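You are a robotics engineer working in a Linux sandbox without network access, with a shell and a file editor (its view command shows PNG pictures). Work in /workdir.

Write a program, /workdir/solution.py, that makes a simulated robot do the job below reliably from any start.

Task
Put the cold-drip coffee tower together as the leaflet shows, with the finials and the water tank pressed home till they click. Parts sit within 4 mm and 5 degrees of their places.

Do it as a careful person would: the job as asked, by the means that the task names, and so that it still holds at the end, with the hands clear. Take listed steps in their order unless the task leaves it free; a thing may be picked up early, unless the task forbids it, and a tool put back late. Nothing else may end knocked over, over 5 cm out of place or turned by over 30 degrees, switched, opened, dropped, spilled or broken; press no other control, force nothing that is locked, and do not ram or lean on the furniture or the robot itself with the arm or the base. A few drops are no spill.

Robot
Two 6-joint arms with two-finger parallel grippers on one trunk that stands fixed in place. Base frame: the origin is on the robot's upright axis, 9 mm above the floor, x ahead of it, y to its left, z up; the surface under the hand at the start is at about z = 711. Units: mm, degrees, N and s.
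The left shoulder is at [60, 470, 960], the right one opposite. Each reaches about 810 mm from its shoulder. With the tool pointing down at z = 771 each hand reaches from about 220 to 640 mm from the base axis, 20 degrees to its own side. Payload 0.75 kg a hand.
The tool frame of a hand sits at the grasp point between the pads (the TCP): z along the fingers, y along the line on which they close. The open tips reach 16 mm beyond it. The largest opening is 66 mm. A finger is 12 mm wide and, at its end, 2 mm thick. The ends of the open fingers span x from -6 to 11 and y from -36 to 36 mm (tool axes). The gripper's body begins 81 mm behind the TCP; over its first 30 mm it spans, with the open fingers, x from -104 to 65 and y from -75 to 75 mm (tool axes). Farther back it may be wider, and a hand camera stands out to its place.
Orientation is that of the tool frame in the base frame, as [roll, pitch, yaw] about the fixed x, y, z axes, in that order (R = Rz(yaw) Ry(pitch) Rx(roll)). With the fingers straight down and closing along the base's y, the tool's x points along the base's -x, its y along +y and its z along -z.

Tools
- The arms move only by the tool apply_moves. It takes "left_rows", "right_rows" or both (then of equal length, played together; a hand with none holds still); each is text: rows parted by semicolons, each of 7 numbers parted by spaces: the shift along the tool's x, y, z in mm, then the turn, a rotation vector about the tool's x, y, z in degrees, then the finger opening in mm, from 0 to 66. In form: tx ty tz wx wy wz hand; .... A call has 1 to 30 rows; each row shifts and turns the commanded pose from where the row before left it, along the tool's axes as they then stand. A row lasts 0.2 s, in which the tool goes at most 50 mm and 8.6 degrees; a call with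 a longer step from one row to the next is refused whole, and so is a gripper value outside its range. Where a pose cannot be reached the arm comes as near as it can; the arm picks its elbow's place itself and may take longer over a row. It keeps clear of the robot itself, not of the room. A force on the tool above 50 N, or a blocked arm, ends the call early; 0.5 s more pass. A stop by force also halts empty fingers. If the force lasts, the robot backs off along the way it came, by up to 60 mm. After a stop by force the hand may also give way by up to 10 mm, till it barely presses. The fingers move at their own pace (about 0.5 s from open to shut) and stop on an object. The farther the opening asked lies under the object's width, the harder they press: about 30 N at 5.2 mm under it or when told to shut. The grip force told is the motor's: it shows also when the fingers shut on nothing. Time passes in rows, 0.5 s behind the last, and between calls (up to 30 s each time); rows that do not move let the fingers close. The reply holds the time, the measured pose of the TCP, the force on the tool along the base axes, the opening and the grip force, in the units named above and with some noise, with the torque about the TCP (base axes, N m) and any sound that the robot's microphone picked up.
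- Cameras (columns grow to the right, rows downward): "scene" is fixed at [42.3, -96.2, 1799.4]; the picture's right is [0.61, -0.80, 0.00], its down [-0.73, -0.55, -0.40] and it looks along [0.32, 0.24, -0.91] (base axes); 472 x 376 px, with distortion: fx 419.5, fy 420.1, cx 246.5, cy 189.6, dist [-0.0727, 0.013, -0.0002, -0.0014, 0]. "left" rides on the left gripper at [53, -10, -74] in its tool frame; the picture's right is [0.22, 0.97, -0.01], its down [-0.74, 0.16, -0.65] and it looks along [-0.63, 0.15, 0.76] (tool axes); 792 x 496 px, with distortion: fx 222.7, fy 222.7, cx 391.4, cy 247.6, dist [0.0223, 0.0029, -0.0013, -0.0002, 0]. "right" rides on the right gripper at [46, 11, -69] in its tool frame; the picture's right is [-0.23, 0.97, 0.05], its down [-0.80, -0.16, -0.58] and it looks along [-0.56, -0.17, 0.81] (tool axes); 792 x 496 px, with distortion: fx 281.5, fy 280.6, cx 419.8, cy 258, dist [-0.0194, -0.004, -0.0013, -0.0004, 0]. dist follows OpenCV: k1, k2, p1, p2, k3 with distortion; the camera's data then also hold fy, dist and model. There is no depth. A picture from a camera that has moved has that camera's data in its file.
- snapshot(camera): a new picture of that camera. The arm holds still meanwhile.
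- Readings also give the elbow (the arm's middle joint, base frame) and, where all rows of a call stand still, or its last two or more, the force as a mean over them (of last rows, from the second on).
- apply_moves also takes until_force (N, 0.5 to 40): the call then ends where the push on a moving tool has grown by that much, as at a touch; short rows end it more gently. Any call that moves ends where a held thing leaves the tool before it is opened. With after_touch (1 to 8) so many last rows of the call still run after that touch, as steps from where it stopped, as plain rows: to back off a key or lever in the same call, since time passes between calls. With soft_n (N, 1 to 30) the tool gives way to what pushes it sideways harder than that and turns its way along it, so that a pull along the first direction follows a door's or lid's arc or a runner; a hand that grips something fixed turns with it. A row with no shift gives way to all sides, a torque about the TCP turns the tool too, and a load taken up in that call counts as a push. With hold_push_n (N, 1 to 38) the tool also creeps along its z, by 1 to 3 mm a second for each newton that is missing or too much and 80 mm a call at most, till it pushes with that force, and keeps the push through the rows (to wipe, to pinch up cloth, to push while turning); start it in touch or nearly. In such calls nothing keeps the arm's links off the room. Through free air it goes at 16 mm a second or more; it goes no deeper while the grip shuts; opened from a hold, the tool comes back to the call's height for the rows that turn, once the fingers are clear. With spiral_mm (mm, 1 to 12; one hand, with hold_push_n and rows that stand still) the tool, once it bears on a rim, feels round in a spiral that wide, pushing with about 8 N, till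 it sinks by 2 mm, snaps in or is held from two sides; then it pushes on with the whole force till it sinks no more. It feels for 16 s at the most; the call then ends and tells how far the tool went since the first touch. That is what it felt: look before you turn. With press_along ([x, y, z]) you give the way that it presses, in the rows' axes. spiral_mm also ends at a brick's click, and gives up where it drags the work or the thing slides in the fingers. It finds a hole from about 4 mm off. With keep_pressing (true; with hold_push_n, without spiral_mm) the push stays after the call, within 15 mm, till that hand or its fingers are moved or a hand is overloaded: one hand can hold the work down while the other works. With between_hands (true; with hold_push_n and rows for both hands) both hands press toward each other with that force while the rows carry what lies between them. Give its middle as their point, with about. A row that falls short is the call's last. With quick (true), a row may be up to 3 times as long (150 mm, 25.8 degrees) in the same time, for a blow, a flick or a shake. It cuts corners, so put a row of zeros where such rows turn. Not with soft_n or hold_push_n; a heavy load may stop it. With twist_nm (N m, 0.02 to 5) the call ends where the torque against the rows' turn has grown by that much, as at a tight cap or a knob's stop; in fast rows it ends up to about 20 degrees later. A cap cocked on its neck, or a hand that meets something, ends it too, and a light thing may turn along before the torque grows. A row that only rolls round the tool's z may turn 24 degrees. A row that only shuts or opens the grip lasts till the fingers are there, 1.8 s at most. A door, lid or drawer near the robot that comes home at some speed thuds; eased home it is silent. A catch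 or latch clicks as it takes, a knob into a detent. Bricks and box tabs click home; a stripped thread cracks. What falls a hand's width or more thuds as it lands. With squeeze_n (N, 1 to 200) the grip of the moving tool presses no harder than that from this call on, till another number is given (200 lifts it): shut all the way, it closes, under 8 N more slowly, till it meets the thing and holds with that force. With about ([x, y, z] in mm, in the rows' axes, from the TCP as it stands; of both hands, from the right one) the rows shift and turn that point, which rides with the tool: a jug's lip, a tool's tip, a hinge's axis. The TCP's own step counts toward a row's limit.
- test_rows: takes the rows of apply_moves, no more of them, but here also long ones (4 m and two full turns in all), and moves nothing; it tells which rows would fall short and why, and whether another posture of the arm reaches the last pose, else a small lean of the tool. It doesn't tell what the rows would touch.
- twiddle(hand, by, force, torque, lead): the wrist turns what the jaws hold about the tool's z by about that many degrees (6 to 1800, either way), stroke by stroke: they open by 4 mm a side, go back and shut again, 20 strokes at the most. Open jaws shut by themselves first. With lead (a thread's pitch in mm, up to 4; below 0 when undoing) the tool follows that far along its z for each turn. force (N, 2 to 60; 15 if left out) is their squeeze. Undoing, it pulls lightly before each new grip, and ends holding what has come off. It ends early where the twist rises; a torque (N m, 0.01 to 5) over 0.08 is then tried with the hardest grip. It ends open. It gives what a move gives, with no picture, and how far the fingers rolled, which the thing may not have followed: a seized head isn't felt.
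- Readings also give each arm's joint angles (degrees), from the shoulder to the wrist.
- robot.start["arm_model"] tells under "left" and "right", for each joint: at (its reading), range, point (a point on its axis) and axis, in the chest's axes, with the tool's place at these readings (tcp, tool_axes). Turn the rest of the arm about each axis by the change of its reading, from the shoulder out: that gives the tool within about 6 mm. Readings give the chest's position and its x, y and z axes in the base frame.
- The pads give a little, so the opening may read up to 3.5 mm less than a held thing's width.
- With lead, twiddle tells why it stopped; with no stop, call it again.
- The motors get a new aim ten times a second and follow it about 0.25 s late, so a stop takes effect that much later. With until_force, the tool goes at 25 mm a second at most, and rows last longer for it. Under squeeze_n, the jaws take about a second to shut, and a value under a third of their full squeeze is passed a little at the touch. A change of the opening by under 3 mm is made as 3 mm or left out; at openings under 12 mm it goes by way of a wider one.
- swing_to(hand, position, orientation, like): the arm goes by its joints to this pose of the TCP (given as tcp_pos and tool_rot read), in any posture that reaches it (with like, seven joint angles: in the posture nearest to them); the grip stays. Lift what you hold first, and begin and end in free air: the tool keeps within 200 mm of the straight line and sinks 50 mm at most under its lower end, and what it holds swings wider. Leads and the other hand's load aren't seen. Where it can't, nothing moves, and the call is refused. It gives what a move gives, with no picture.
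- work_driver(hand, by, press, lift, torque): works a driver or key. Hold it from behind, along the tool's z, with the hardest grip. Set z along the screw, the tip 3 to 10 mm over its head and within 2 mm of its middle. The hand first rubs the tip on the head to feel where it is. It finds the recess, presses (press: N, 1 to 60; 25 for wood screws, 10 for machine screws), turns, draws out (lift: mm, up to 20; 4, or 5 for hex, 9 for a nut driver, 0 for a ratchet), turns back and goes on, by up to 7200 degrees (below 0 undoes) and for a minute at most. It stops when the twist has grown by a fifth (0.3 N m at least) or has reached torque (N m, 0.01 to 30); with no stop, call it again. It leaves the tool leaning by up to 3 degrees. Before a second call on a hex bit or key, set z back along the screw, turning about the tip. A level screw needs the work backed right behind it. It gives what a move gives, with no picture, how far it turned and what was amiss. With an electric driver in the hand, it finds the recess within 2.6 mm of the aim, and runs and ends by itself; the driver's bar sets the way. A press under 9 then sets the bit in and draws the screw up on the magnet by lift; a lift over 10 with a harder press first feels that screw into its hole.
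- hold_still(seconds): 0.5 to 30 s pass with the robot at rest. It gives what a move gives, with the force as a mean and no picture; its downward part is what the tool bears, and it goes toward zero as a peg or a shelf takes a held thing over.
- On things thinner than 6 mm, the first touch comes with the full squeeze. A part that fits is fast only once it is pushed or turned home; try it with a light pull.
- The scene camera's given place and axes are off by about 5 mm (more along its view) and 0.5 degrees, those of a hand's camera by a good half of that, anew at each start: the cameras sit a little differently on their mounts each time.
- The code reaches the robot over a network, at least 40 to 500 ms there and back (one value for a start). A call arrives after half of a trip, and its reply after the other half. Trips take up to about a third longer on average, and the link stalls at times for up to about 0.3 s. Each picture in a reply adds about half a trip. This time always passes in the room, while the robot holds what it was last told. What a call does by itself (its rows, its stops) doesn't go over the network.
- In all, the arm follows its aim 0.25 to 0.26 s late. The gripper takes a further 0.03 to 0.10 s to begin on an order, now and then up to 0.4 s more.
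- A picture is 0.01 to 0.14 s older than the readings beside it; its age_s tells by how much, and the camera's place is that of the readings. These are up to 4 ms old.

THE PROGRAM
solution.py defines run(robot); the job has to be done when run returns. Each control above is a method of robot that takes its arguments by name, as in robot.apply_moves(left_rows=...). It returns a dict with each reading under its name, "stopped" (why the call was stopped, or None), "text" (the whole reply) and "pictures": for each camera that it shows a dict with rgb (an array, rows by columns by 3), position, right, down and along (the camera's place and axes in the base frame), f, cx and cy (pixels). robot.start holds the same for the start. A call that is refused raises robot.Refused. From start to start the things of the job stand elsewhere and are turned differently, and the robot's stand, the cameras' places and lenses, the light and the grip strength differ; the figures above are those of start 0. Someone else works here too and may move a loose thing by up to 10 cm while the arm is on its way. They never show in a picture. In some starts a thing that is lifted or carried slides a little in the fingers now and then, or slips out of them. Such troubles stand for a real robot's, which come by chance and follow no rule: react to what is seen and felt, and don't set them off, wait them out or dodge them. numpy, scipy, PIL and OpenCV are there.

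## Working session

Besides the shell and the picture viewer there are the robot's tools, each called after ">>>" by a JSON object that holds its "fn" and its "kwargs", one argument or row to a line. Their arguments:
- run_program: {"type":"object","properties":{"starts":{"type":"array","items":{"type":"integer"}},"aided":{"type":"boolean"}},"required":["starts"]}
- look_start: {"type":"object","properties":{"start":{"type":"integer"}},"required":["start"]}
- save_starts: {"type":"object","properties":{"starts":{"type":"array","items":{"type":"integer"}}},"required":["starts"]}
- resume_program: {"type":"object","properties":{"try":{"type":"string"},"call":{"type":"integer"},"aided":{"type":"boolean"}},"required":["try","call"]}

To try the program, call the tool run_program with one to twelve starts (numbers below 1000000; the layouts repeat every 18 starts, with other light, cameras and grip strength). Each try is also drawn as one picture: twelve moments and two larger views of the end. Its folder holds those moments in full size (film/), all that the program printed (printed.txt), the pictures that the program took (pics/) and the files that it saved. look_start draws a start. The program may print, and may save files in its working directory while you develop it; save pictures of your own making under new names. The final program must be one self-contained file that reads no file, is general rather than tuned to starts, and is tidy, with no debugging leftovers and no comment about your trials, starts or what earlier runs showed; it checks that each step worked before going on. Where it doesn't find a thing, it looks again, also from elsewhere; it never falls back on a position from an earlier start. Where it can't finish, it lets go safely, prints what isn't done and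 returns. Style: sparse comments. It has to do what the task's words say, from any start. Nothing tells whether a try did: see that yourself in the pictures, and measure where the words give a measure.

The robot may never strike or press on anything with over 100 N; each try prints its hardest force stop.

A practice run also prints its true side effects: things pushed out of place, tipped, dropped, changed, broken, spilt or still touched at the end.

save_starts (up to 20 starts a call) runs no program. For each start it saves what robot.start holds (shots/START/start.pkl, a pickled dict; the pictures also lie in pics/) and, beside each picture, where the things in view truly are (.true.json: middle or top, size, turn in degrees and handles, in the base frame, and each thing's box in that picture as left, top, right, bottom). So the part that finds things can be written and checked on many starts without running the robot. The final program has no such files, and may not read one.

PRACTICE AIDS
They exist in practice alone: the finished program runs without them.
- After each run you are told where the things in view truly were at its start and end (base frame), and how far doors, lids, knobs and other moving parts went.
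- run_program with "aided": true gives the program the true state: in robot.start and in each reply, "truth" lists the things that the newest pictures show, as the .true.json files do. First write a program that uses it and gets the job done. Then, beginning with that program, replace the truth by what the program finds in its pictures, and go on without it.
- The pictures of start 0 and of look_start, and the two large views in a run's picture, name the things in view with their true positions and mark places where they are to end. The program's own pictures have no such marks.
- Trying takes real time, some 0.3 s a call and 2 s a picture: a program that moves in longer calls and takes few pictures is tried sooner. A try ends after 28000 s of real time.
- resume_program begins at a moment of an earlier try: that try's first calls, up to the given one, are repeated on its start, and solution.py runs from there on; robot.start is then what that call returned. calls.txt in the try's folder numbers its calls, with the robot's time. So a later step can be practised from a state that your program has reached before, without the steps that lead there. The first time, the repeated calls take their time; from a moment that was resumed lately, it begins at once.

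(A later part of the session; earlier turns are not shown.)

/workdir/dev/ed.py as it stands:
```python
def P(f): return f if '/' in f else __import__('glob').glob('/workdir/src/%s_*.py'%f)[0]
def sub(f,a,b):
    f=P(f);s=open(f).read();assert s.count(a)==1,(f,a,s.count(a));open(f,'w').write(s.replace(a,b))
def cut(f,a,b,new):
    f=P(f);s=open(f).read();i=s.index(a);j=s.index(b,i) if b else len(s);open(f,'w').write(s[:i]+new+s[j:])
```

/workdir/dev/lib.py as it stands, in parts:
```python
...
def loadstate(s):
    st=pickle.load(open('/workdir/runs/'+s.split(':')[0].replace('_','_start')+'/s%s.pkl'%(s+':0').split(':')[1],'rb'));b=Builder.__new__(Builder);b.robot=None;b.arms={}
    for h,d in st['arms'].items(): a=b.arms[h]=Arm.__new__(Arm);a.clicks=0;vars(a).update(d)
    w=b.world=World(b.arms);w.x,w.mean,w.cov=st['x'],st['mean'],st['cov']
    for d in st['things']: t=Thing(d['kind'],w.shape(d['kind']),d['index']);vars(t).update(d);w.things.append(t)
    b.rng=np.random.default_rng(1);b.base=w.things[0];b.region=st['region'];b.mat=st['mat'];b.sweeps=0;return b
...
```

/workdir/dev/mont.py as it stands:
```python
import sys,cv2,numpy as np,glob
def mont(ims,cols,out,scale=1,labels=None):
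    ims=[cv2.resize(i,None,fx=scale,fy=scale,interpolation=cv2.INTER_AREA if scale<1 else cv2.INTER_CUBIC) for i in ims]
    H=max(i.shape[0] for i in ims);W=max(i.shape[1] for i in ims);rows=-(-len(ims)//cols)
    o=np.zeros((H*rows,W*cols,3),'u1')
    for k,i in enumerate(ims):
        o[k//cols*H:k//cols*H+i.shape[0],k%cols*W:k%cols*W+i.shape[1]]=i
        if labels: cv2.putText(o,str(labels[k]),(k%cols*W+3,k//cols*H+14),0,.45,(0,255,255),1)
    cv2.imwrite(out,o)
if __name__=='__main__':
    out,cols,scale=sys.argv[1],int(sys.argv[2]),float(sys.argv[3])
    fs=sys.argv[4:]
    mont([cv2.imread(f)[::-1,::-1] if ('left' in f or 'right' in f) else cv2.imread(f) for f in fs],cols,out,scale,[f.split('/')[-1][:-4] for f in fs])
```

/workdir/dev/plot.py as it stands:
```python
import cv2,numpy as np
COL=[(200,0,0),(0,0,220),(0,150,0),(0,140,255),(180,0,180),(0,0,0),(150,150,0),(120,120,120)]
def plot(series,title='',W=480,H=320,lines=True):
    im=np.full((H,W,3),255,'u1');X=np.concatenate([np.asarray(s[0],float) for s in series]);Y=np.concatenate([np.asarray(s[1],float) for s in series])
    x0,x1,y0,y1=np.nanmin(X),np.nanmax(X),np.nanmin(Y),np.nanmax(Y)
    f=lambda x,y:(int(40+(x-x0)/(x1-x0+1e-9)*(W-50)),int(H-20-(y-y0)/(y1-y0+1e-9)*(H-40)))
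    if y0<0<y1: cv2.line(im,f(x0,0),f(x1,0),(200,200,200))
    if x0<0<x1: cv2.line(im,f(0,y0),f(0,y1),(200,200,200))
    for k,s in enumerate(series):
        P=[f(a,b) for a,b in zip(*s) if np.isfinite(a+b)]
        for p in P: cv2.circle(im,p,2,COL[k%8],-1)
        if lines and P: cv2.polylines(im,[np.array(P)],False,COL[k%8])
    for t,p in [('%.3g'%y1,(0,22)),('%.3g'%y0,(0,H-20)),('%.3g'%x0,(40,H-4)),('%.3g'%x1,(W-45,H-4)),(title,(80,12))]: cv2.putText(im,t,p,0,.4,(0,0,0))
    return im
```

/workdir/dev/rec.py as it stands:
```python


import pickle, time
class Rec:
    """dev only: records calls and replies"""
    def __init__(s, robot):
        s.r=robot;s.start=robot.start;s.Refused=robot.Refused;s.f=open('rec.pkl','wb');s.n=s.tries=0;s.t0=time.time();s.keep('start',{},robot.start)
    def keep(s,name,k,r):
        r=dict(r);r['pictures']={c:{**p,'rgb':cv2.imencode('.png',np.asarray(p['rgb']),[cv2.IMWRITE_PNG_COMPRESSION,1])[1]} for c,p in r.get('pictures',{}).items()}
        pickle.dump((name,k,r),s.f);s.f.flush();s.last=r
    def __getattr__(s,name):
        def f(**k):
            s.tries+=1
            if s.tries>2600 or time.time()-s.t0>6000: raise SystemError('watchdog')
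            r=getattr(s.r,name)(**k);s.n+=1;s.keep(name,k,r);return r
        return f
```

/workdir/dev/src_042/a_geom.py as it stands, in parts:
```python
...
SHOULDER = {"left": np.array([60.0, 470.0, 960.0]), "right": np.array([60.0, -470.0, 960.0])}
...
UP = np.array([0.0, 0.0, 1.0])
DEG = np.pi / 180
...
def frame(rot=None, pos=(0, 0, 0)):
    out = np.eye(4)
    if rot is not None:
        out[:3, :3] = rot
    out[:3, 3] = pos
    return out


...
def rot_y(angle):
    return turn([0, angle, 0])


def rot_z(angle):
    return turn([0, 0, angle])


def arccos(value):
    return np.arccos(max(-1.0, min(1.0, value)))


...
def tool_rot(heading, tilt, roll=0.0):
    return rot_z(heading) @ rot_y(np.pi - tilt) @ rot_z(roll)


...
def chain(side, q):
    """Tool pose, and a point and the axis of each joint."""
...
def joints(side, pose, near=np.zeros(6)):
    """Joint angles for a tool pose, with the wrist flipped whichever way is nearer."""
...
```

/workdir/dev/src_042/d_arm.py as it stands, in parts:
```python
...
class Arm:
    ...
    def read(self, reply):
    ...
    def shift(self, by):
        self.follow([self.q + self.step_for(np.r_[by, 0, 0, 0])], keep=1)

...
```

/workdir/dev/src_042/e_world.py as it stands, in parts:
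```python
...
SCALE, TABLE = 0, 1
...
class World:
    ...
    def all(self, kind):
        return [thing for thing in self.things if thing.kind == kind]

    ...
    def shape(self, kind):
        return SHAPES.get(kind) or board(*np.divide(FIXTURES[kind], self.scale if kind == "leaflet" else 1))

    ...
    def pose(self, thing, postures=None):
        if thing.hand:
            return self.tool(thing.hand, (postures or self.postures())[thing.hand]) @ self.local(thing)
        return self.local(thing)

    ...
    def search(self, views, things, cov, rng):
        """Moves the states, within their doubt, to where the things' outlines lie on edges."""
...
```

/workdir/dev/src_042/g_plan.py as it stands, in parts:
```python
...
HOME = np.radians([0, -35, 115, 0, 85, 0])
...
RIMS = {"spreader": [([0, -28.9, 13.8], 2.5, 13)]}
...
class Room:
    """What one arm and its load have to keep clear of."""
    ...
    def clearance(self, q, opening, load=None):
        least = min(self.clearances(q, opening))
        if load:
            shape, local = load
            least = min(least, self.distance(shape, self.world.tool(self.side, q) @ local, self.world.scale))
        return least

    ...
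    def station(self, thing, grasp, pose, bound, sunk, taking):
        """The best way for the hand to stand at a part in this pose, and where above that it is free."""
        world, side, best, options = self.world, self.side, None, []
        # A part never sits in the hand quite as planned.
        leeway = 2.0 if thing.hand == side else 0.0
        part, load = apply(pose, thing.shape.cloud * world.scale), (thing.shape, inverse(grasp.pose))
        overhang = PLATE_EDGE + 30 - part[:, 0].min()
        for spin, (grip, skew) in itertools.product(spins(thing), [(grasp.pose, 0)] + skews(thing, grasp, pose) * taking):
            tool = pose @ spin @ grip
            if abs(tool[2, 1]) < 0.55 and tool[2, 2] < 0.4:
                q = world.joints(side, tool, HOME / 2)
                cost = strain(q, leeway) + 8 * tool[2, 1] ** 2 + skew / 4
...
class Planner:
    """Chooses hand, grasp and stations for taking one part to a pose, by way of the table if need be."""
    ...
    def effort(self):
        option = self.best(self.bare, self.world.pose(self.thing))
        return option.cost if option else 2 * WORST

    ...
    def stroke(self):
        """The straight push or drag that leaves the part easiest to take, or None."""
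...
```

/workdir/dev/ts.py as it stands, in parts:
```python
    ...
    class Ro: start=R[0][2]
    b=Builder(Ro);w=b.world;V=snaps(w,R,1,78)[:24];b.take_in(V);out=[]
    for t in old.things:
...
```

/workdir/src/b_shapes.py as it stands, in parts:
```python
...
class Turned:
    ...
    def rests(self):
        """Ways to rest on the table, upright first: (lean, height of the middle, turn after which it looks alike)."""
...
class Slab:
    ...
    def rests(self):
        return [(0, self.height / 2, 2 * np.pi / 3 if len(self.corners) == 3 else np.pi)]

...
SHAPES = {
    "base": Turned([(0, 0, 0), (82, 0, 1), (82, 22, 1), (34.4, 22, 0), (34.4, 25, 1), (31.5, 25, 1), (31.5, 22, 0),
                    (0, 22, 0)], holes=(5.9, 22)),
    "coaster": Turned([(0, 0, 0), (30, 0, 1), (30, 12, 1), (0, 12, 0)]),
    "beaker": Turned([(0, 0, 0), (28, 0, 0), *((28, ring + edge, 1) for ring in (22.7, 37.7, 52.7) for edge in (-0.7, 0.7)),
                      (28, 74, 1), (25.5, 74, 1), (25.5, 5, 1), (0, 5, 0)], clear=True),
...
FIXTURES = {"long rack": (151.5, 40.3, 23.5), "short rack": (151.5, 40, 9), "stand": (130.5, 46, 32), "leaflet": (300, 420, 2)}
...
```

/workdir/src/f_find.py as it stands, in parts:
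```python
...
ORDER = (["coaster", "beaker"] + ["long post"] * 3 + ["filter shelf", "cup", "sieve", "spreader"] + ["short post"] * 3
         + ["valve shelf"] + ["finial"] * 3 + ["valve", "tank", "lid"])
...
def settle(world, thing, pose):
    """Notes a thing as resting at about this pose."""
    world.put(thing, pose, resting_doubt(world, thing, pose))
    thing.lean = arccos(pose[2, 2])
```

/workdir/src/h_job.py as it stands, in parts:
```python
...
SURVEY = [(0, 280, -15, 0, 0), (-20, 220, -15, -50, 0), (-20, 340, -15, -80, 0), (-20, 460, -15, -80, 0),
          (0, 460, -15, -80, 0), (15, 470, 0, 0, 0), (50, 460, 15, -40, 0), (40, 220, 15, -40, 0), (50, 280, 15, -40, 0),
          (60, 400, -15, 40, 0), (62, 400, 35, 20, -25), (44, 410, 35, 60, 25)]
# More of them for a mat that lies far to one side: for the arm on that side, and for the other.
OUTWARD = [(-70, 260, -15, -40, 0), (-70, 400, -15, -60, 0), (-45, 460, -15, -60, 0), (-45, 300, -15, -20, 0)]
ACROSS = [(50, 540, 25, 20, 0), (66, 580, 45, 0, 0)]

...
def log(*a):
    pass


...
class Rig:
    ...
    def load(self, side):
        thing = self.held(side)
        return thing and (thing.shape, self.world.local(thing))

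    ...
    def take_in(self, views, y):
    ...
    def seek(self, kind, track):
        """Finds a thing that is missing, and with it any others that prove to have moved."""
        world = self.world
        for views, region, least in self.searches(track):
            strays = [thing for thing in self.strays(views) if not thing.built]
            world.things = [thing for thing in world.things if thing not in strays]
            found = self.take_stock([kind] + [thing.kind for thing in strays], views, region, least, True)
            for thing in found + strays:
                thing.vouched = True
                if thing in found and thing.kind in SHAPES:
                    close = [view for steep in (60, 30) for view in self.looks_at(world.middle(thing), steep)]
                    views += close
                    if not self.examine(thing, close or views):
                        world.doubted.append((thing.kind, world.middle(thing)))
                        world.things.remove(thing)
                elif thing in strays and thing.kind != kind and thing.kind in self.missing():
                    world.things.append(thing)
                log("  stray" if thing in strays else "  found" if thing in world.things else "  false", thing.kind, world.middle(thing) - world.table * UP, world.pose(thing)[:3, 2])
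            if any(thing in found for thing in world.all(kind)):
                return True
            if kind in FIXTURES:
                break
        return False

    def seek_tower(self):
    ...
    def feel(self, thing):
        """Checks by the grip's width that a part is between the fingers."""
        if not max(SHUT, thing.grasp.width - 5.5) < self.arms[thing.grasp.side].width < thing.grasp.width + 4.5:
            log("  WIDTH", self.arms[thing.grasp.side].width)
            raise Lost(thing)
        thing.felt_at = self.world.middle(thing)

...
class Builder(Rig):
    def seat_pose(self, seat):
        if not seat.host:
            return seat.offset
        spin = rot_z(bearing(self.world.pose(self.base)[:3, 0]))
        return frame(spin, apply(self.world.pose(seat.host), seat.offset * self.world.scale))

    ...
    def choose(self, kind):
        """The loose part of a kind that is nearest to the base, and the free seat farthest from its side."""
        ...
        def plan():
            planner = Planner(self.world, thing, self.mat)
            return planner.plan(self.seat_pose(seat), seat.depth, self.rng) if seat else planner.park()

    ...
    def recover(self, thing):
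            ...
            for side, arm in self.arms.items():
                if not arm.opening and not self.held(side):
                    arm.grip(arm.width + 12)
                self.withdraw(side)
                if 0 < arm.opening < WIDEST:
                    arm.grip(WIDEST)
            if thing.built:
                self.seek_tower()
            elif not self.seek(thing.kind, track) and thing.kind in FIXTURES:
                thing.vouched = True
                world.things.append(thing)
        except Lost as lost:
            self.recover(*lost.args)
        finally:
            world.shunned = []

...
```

View /workdir/v/a.png

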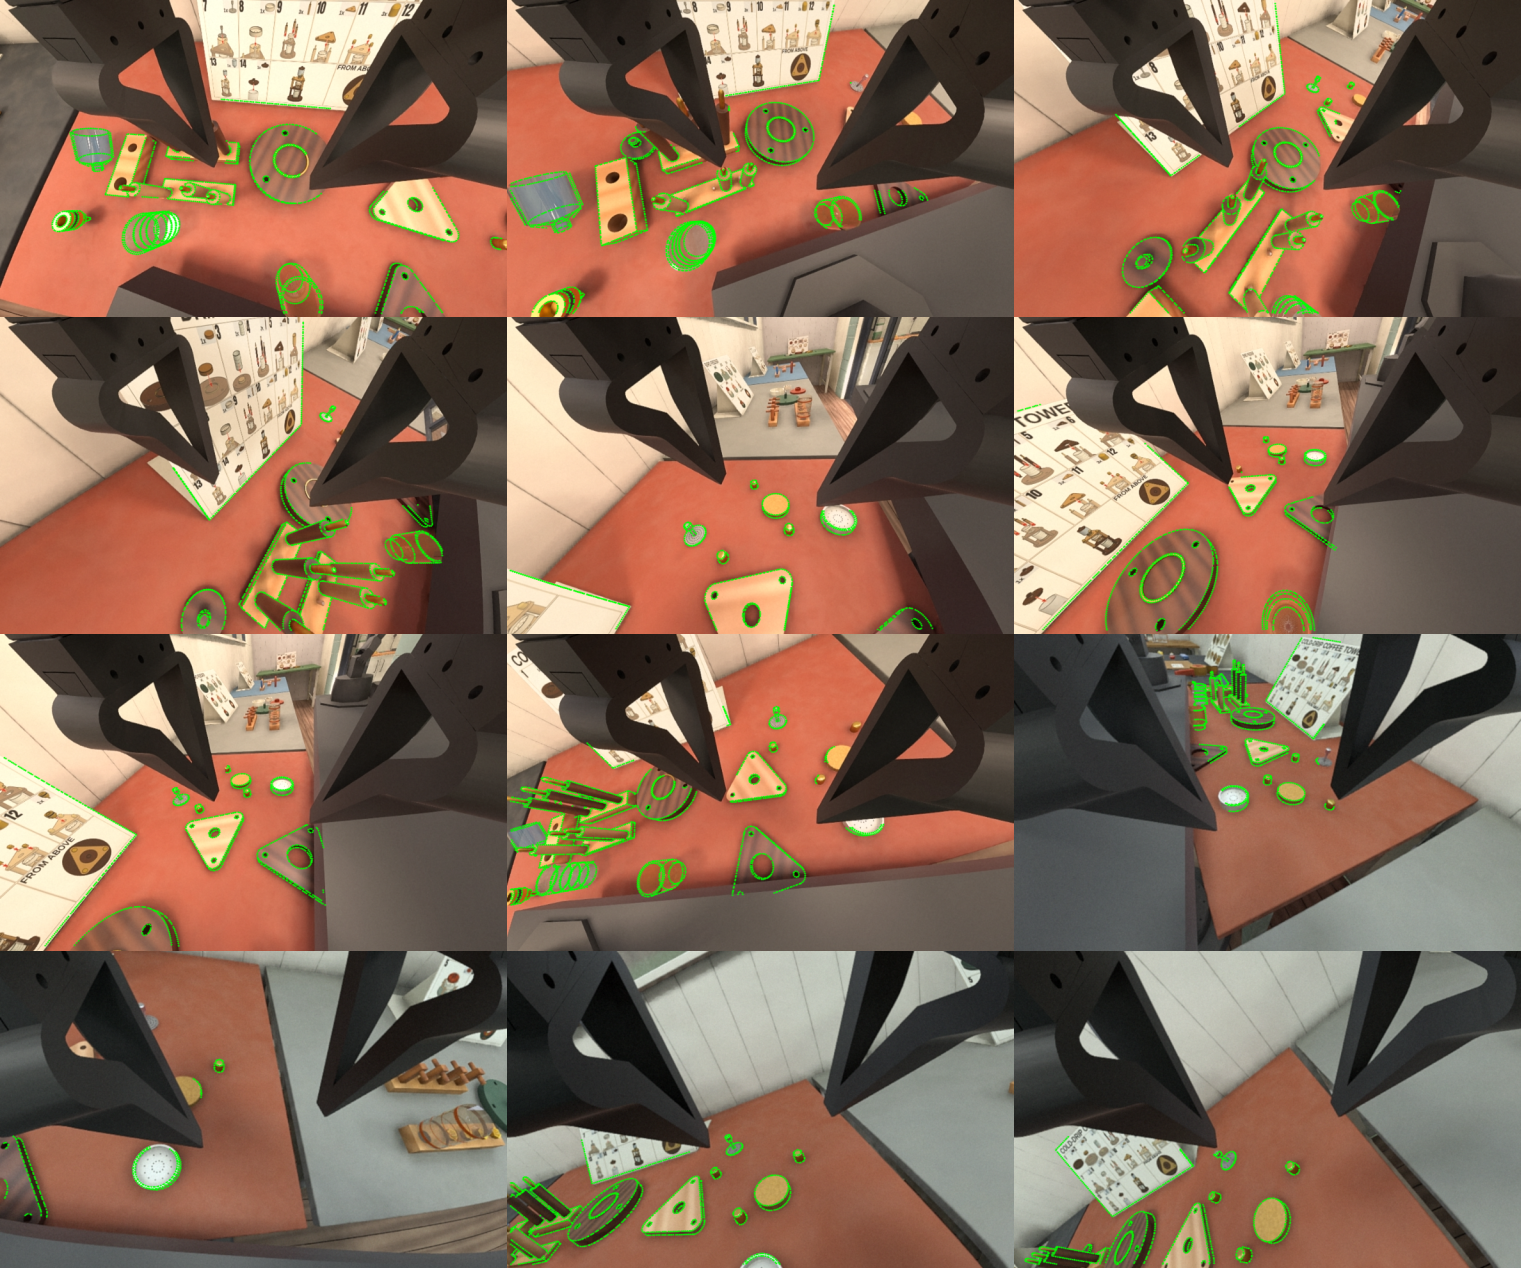

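```bash
cd /workdir/dev; export OMP_NUM_THREADS=1 OPENBLAS_NUM_THREADS=1; python3 tp.py 151; cat tk.py; cat > /tmp/t.py <<'E'
exec(open("/workdir/dev/lib.py").read())
b=pickle.load(open('/tmp/w151.pkl','rb'));w=b.world
print([(t.kind,round(Planner(w,t,b.mat).effort(),1)) for t in w.things if t.kind in ORDER])
print(SHAPES['spreader'].rests())
E
python3 /tmp/t.py
```

```text
151 32s [413. 414.] fif NOPLAN | fil l40:8 | tak l50:1
"""tk.py 037_112:400 ... : the stroke planned at these moments"""
exec(open("/workdir/dev/lib.py").read())
for a in sys.argv[1:]:
    try:
        b,V,th,R=at(a);w=b.world;t0=time.time();s=Planner(w,th,b.mat).stroke()
        print(a,th.kind,w.middle(th).round(),'%.0fs'%(time.time()-t0),s and (s.side,s.drags,s.shift.round()),flush=True)
    except Exception as e: print(a,repr(e))
[('valve shelf', np.float64(2.1)), ('coaster', np.float64(1.7)), ('long post', np.float64(0.6)), ('spreader', np.float64(2.4)), ('long post', np.float64(0.6)), ('lid', np.float64(1.6)), ('long post', np.float64(1.4)), ('cup', np.float64(3.7)), ('short post', np.float64(1.1)), ('beaker', np.float64(2.2)), ('filter shelf', 60.0), ('short post', np.float64(1.8)), ('sieve', np.float64(1.5)), ('short post', np.float64(0.8)), ('finial', np.float64(2.3)), ('finial', np.float64(2.0)), ('finial', np.float64(2.1)), ('valve', np.float64(0.7)), ('tank', np.float64(0.3))]
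[(0, np.float64(8.4), 0), (np.float64(1.5707963267948966), np.float64(30.0), np.float64(6.283185307179586))]
```

```bash
cd /workdir/dev; export OMP_NUM_THREADS=1 OPENBLAS_NUM_THREADS=1; cat > /tmp/t.py <<'E'
exec(open("/workdir/dev/lib.py").read())
b=pickle.load(open('/tmp/w151.pkl','rb'));w=b.world
th=w.all('filter shelf')[0];t0=time.time();s=Planner(w,th,b.mat).stroke()
print('%.0fs'%(time.time()-t0),s and (s.side,s.drags,s.shift.round()))
# on-edge discs
for sc in (0.92,1.0,1.043,1.08):
  b=loadstate('037_124:7');w=b.world;w.x[SCALE]=sc
  for kind in ('spreader',):
    th,seat=b.choose(kind)
    for hd in (0,70,160,250):
      th.waits=[];rot=rot_z(hd*DEG)@rot_y(np.pi/2)
      settle(w,th,frame(rot,np.array([500,-300,w.table+30*sc])-rot@th.shape.middle*sc));txt=''
      for k in range(3):
        try: o,via=Planner(w,th,b.mat).plan(b.seat_pose(seat),seat.depth,b.rng)
        except Trouble: txt+=' NOPLAN';break
        txt+=' %s%d%s w%.0f:%.0f'%(o.grasp.side[0],round(arccos(-o.grasp.pose[2,2])/DEG),'u'*int(o.grasp.pose[2,0]>.01),o.grasp.width,o.cost)
        if via is None: break
        settle(w,th,via);txt+='>%.0f'%(arccos(via[2,2])/DEG)
      print(sc,kind,hd,txt,flush=True)
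E
python3 /tmp/t.py
```

```text
7s ('left', 1, array([ 58., -17.,   0.]))
0.92 spreader 0  r70 w55:8
0.92 spreader 70  r50 w55:7
0.92 spreader 160  r50 w55:5
0.92 spreader 250  r50 w55:5
1.0 spreader 0  r70 w60:8
1.0 spreader 70  r50 w60:7
1.0 spreader 160  r50 w60:5
1.0 spreader 250  r50 w60:5
1.043 spreader 0  r70 w63:8
1.043 spreader 70  r50 w63:7
1.043 spreader 160  r50 w63:5
1.043 spreader 250  r50 w63:5
1.08 spreader 0  r70 w65:11
1.08 spreader 70  r50 w3:9
1.08 spreader 160  r50 w3:6
1.08 spreader 250  r30u w3:5
```

```bash
cd /workdir; cat > /tmp/g.py <<'E'
import glob,re,collections
D=collections.defaultdict(list)
for f in sorted(glob.glob('runs/0[34]*/log.txt')):
    last=None
    for l in open(f):
        if 'LOST' in l: last='H' if not l.strip().endswith('None') else 'm'
        m=re.search(r'examined (\D+) (.*)',l)
        if m:
            e=[(int(a),float(b)) for a,b,c in re.findall(r'(\d+):(-?\d+)/([-\d.]+)',m[2])]
            if not e or e[0][1]<=0: continue
            r=next((x for x in e if abs(x[0]-e[0][0])>35),None)
            D[m[1]].append('%s%d>%s'%(last,e[0][0],'%d@%.2f'%(r[0],r[1]/e[0][1]) if r else '-'))
for k,v in D.items(): print(k,' '.join(v))
E
python3 /tmp/g.py
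```

```text
spreader m40>144@0.36 m55>157@-0.36 m121>- m46>90@-0.33 m58>19@-0.00 m0>180@0.78 H0>180@0.80 m0>178@0.61 m0>180@0.74 m0>180@0.73 m0>180@0.73 m30>159@-0.12 m90>- m0>180@0.69 m90>- m0>180@0.70 m0>178@0.70 m158>29@0.36 m0>180@0.91 m0>178@0.71 m0>180@0.81 m0>179@0.78 m0>178@0.82 m0>178@0.81 m0>178@0.86 m0>178@0.93 m0>180@0.72 m0>180@0.68
short post m0>97@0.15 m0>90@0.62 H90>- H90>-
coaster m0>90@-0.05 m0>149@0.09 m0>132@0.03 m0>121@0.17 m0>51@-0.11 m0>130@0.16 m0>141@0.17 m0>137@0.28 m0>156@0.28 m0>116@0.11 m1>129@0.03 m0>150@0.25
finial m0>88@0.59 H0>90@0.60 H180>11@0.38 m0>90@0.67 m3>178@0.58 m0>76@0.53 m0>90@0.56 m0>166@0.53 H0>177@0.73 m0>90@0.76
beaker m180>2@0.92 m4>180@0.86 m0>180@0.60 m1>180@0.57 m0>180@0.53 m0>180@0.65 m0>180@0.74 H90>- H0>180@0.59
lid H143>- m143>- m143>12@-0.09 m142>10@-0.12 m143>- m180>16@0.24 m180>0@0.48 m0>162@0.20 m0>168@0.36 m0>171@0.55 m0>169@0.48 m0>168@0.58 m0>172@0.61 m0>174@0.60 m0>165@0.32
valve shelf m0>- m1>- m0>- m0>- m0>- m0>- m0>- m0>- m0>- m0>- m0>- H0>- H0>- m0>- m0>- m0>- m0>- m0>- m0>- m0>- m0>- m0>- m0>- m0>- m0>- m0>- m0>- m0>- m0>- m0>- m0>- m0>-
valve m60>157@0.21 H180>54@0.20 H90>- m0>60@0.05 H111>50@0.13 H57>- H0>59@0.03 H90>-
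cup m0>90@0.24 m0>174@0.08
filter shelf m0>- H0>- m0>- m0>- m0>- m0>- m0>- m0>- m0>- m0>- m1>- m0>- m0>- m1>- m0>- m0>- H0>- m0>-
tank m101>54@0.42 m90>-
```

```bash
cd /workdir; cat > /tmp/e.py <<'E'
exec(open('/workdir/dev/ed.py').read())
sub('g','''        world, side, best, options = self.world, self.side, None, []
''','''        # A finger gets inside a rim only from above.
        if thing.kind in RIMS and grasp.width < 10 and pose[2, 2] < 0.8:
            return None
        world, side, best, options = self.world, self.side, None, []
''')
sub('h','''            log("  WIDTH", self.arms[thing.grasp.side].width)
''','''            log("  WIDTH", self.arms[thing.grasp.side].width)
            thing.failed += [thing.grasp] * (not thing.hand)
''')
sub('h','''            if any(thing in found for thing in world.all(kind)):
                return True
            if kind in FIXTURES:
                break
        return False
''','''            sought = next((thing for thing in world.all(kind) if thing in found), None)
            if sought or kind in FIXTURES:
                return sought
        return None
''')
sub('h','''            elif not self.seek(thing.kind, track) and thing.kind in FIXTURES:
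''','''            elif found := self.seek(thing.kind, track):
                found.failed = thing.failed
            elif thing.kind in FIXTURES:
''')
sub('h','''OUTWARD = [(-70, 260, -15, -40, 0), (-70, 400, -15, -60, 0), (-45, 460, -15, -60, 0), (-45, 300, -15, -20, 0)]
ACROSS = [(50, 540, 25, 20, 0), (66, 580, 45, 0, 0)]''','''OUTWARD = [(-65, 300, -15, -20, 0), (-60, 440, -15, -60, 0), (-40, 420, -15, -20, 0)]
ACROSS = [(50, 520, 30, 30, 0), (64, 560, 45, 0, 0)]''')
sub('/workdir/dev/ts.py','b.take_in(V);','b.take_in(V,old.pose(old.all("base")[0])[1,3]+40);')
E
python3 /tmp/e.py; cd dev; export OMP_NUM_THREADS=1 OPENBLAS_NUM_THREADS=1; cat > /tmp/t2.py <<'E'
exec(open("/workdir/dev/lib.py").read())
b=pickle.load(open('/tmp/w151.pkl','rb'));w=b.world
for side,L in (('left',OUTWARD+SURVEY),('right',SURVEY+ACROSS)):
    sign=DEG if side=='right' else -DEG;room=Room(w,side);Q=[HOME]
    for angle,distance,tilt,roll,swerve in L:
        at_=SHOULDER[side]+rot_z(sign*angle)[:,0]*distance-5*UP
        Q.append(joints(side,frame(tool_rot(sign*(angle+swerve),tilt*DEG,sign*roll),at_)))
    Q.append(HOME)
    for p,q in zip(Q,Q[1:]): print(side,(q/DEG).round(),chain(side,q)[0][:3,3].round(),round(min(room.clearance(x,66) for x in np.linspace(p,q,10))))
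E
python3 /tmp/t2.py; python3 /tmp/t.py | tail -4
```

```text
left [ 65.   2. 109.   0.  84.  20.] [187. 742. 955.] 45
left [60. 28. 71.  0. 96. 60.] [280. 851. 955.] 45
left [40. 24. 77.  0. 93. 20.] [382. 740. 955.] 45
left [  0.  -1. 113.   0.  83.   0.] [340. 470. 955.] 45
left [ 20. -12. 125.   0.  82.  50.] [267. 545. 955.] 45
left [ 20.   9. 100.  -0.  86.  80.] [379. 586. 955.] 41
left [20. 33. 63.  0. 99. 80.] [492. 627. 955.] 41
left [ 0. 33. 63.  0. 99. 80.] [520. 470. 955.] 45
left [-15.  24.  77.  -0.  79.  -0.] [514. 348. 955.] 45
left [-50.  12.  96.   0.  57.  40.] [356. 118. 955.] 45
left [-40. -34. 142.   0.  57.  40.] [229. 329. 955.] 28
left [-50. -21. 133.  -0.  53.  40.] [240. 256. 955.] 28
left [-60.  20.  84.  -0.  91. -40.] [260. 124. 955.] 45
left [-71.  -4. 123.  34.  36. -77.] [248. 117. 955.] 45
left [-35.  -3. 121. -33.  36.  -3.] [355. 185. 955.] 45
left [  0. -35. 115.   0.  85.   0.] [ 284.  470. 1099.] 45
right [  0.  -1. 113.   0.  83.   0.] [ 340. -470.  955.] 45
right [-20. -12. 125.  -0.  82. -50.] [ 267. -545.  955.] 45
right [-20.   9. 100.   0.  86. -80.] [ 379. -586.  955.] 45
right [-20.  33.  63.  -0.  99. -80.] [ 492. -627.  955.] 45
right [  0.  33.  63.   0.  99. -80.] [ 520. -470.  955.] 45
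right [15. 24. 77.  0. 79.  0.] [ 514. -348.  955.] 45
right [ 50.  12.  96.  -0.  57. -40.] [ 356. -118.  955.] 45
right [ 40. -34. 142.  -0.  57. -40.] [ 229. -329.  955.] 28
right [ 50. -21. 133.   0.  53. -40.] [ 240. -256.  955.] 28
right [60. 20. 84.  0. 91. 40.] [ 260. -124.  955.] 45
right [ 71.  -4. 123. -34.  36.  77.] [ 248. -117.  955.] 45
right [ 35.  -3. 121.  33.  36.   3.] [ 355. -185.  955.] 45
right [50. 16. 95.  0. 40. 30.] [394. -72. 955.] 45
right [64. 18. 98.  0. 19. -0.] [305.  33. 955.] 45
right [  0. -35. 115.   0.  85.   0.] [ 284. -470. 1099.] 45
1.08 spreader 0  r70 w65:11
1.08 spreader 70  r50 w65:10
1.08 spreader 160  r50 w65:9
1.08 spreader 250  r50 w65:8
```

```bash
cd /workdir/dev; export OMP_NUM_THREADS=1 OPENBLAS_NUM_THREADS=1; (python3 ts.py 037_126 & python3 ts.py 037_123; wait); cd ..; python3 dev/build.py | tail -12; cp solution.py dev/final_043.py; python3 dev/build.py dev/rec.py dev/e2.py | tail -1
```

```text
037_126 28s [-0.02 -0.02] [] [] 0.68 lid~coaster 0.58 filter shelf~valve shelf 0.56 valve shelf~filter shelf
037_123 29s [ 0.03 -0.22] [] [] 0.65 lid~coaster 0.58 valve shelf~filter shelf 0.53 filter shelf~valve shelf
unused local edges eye
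unused local sketch places
unused local sketch eye
unused local depth lean
unused local support row
unused local support row
unused row 876
unused row 877
2413 lines; long: []
```

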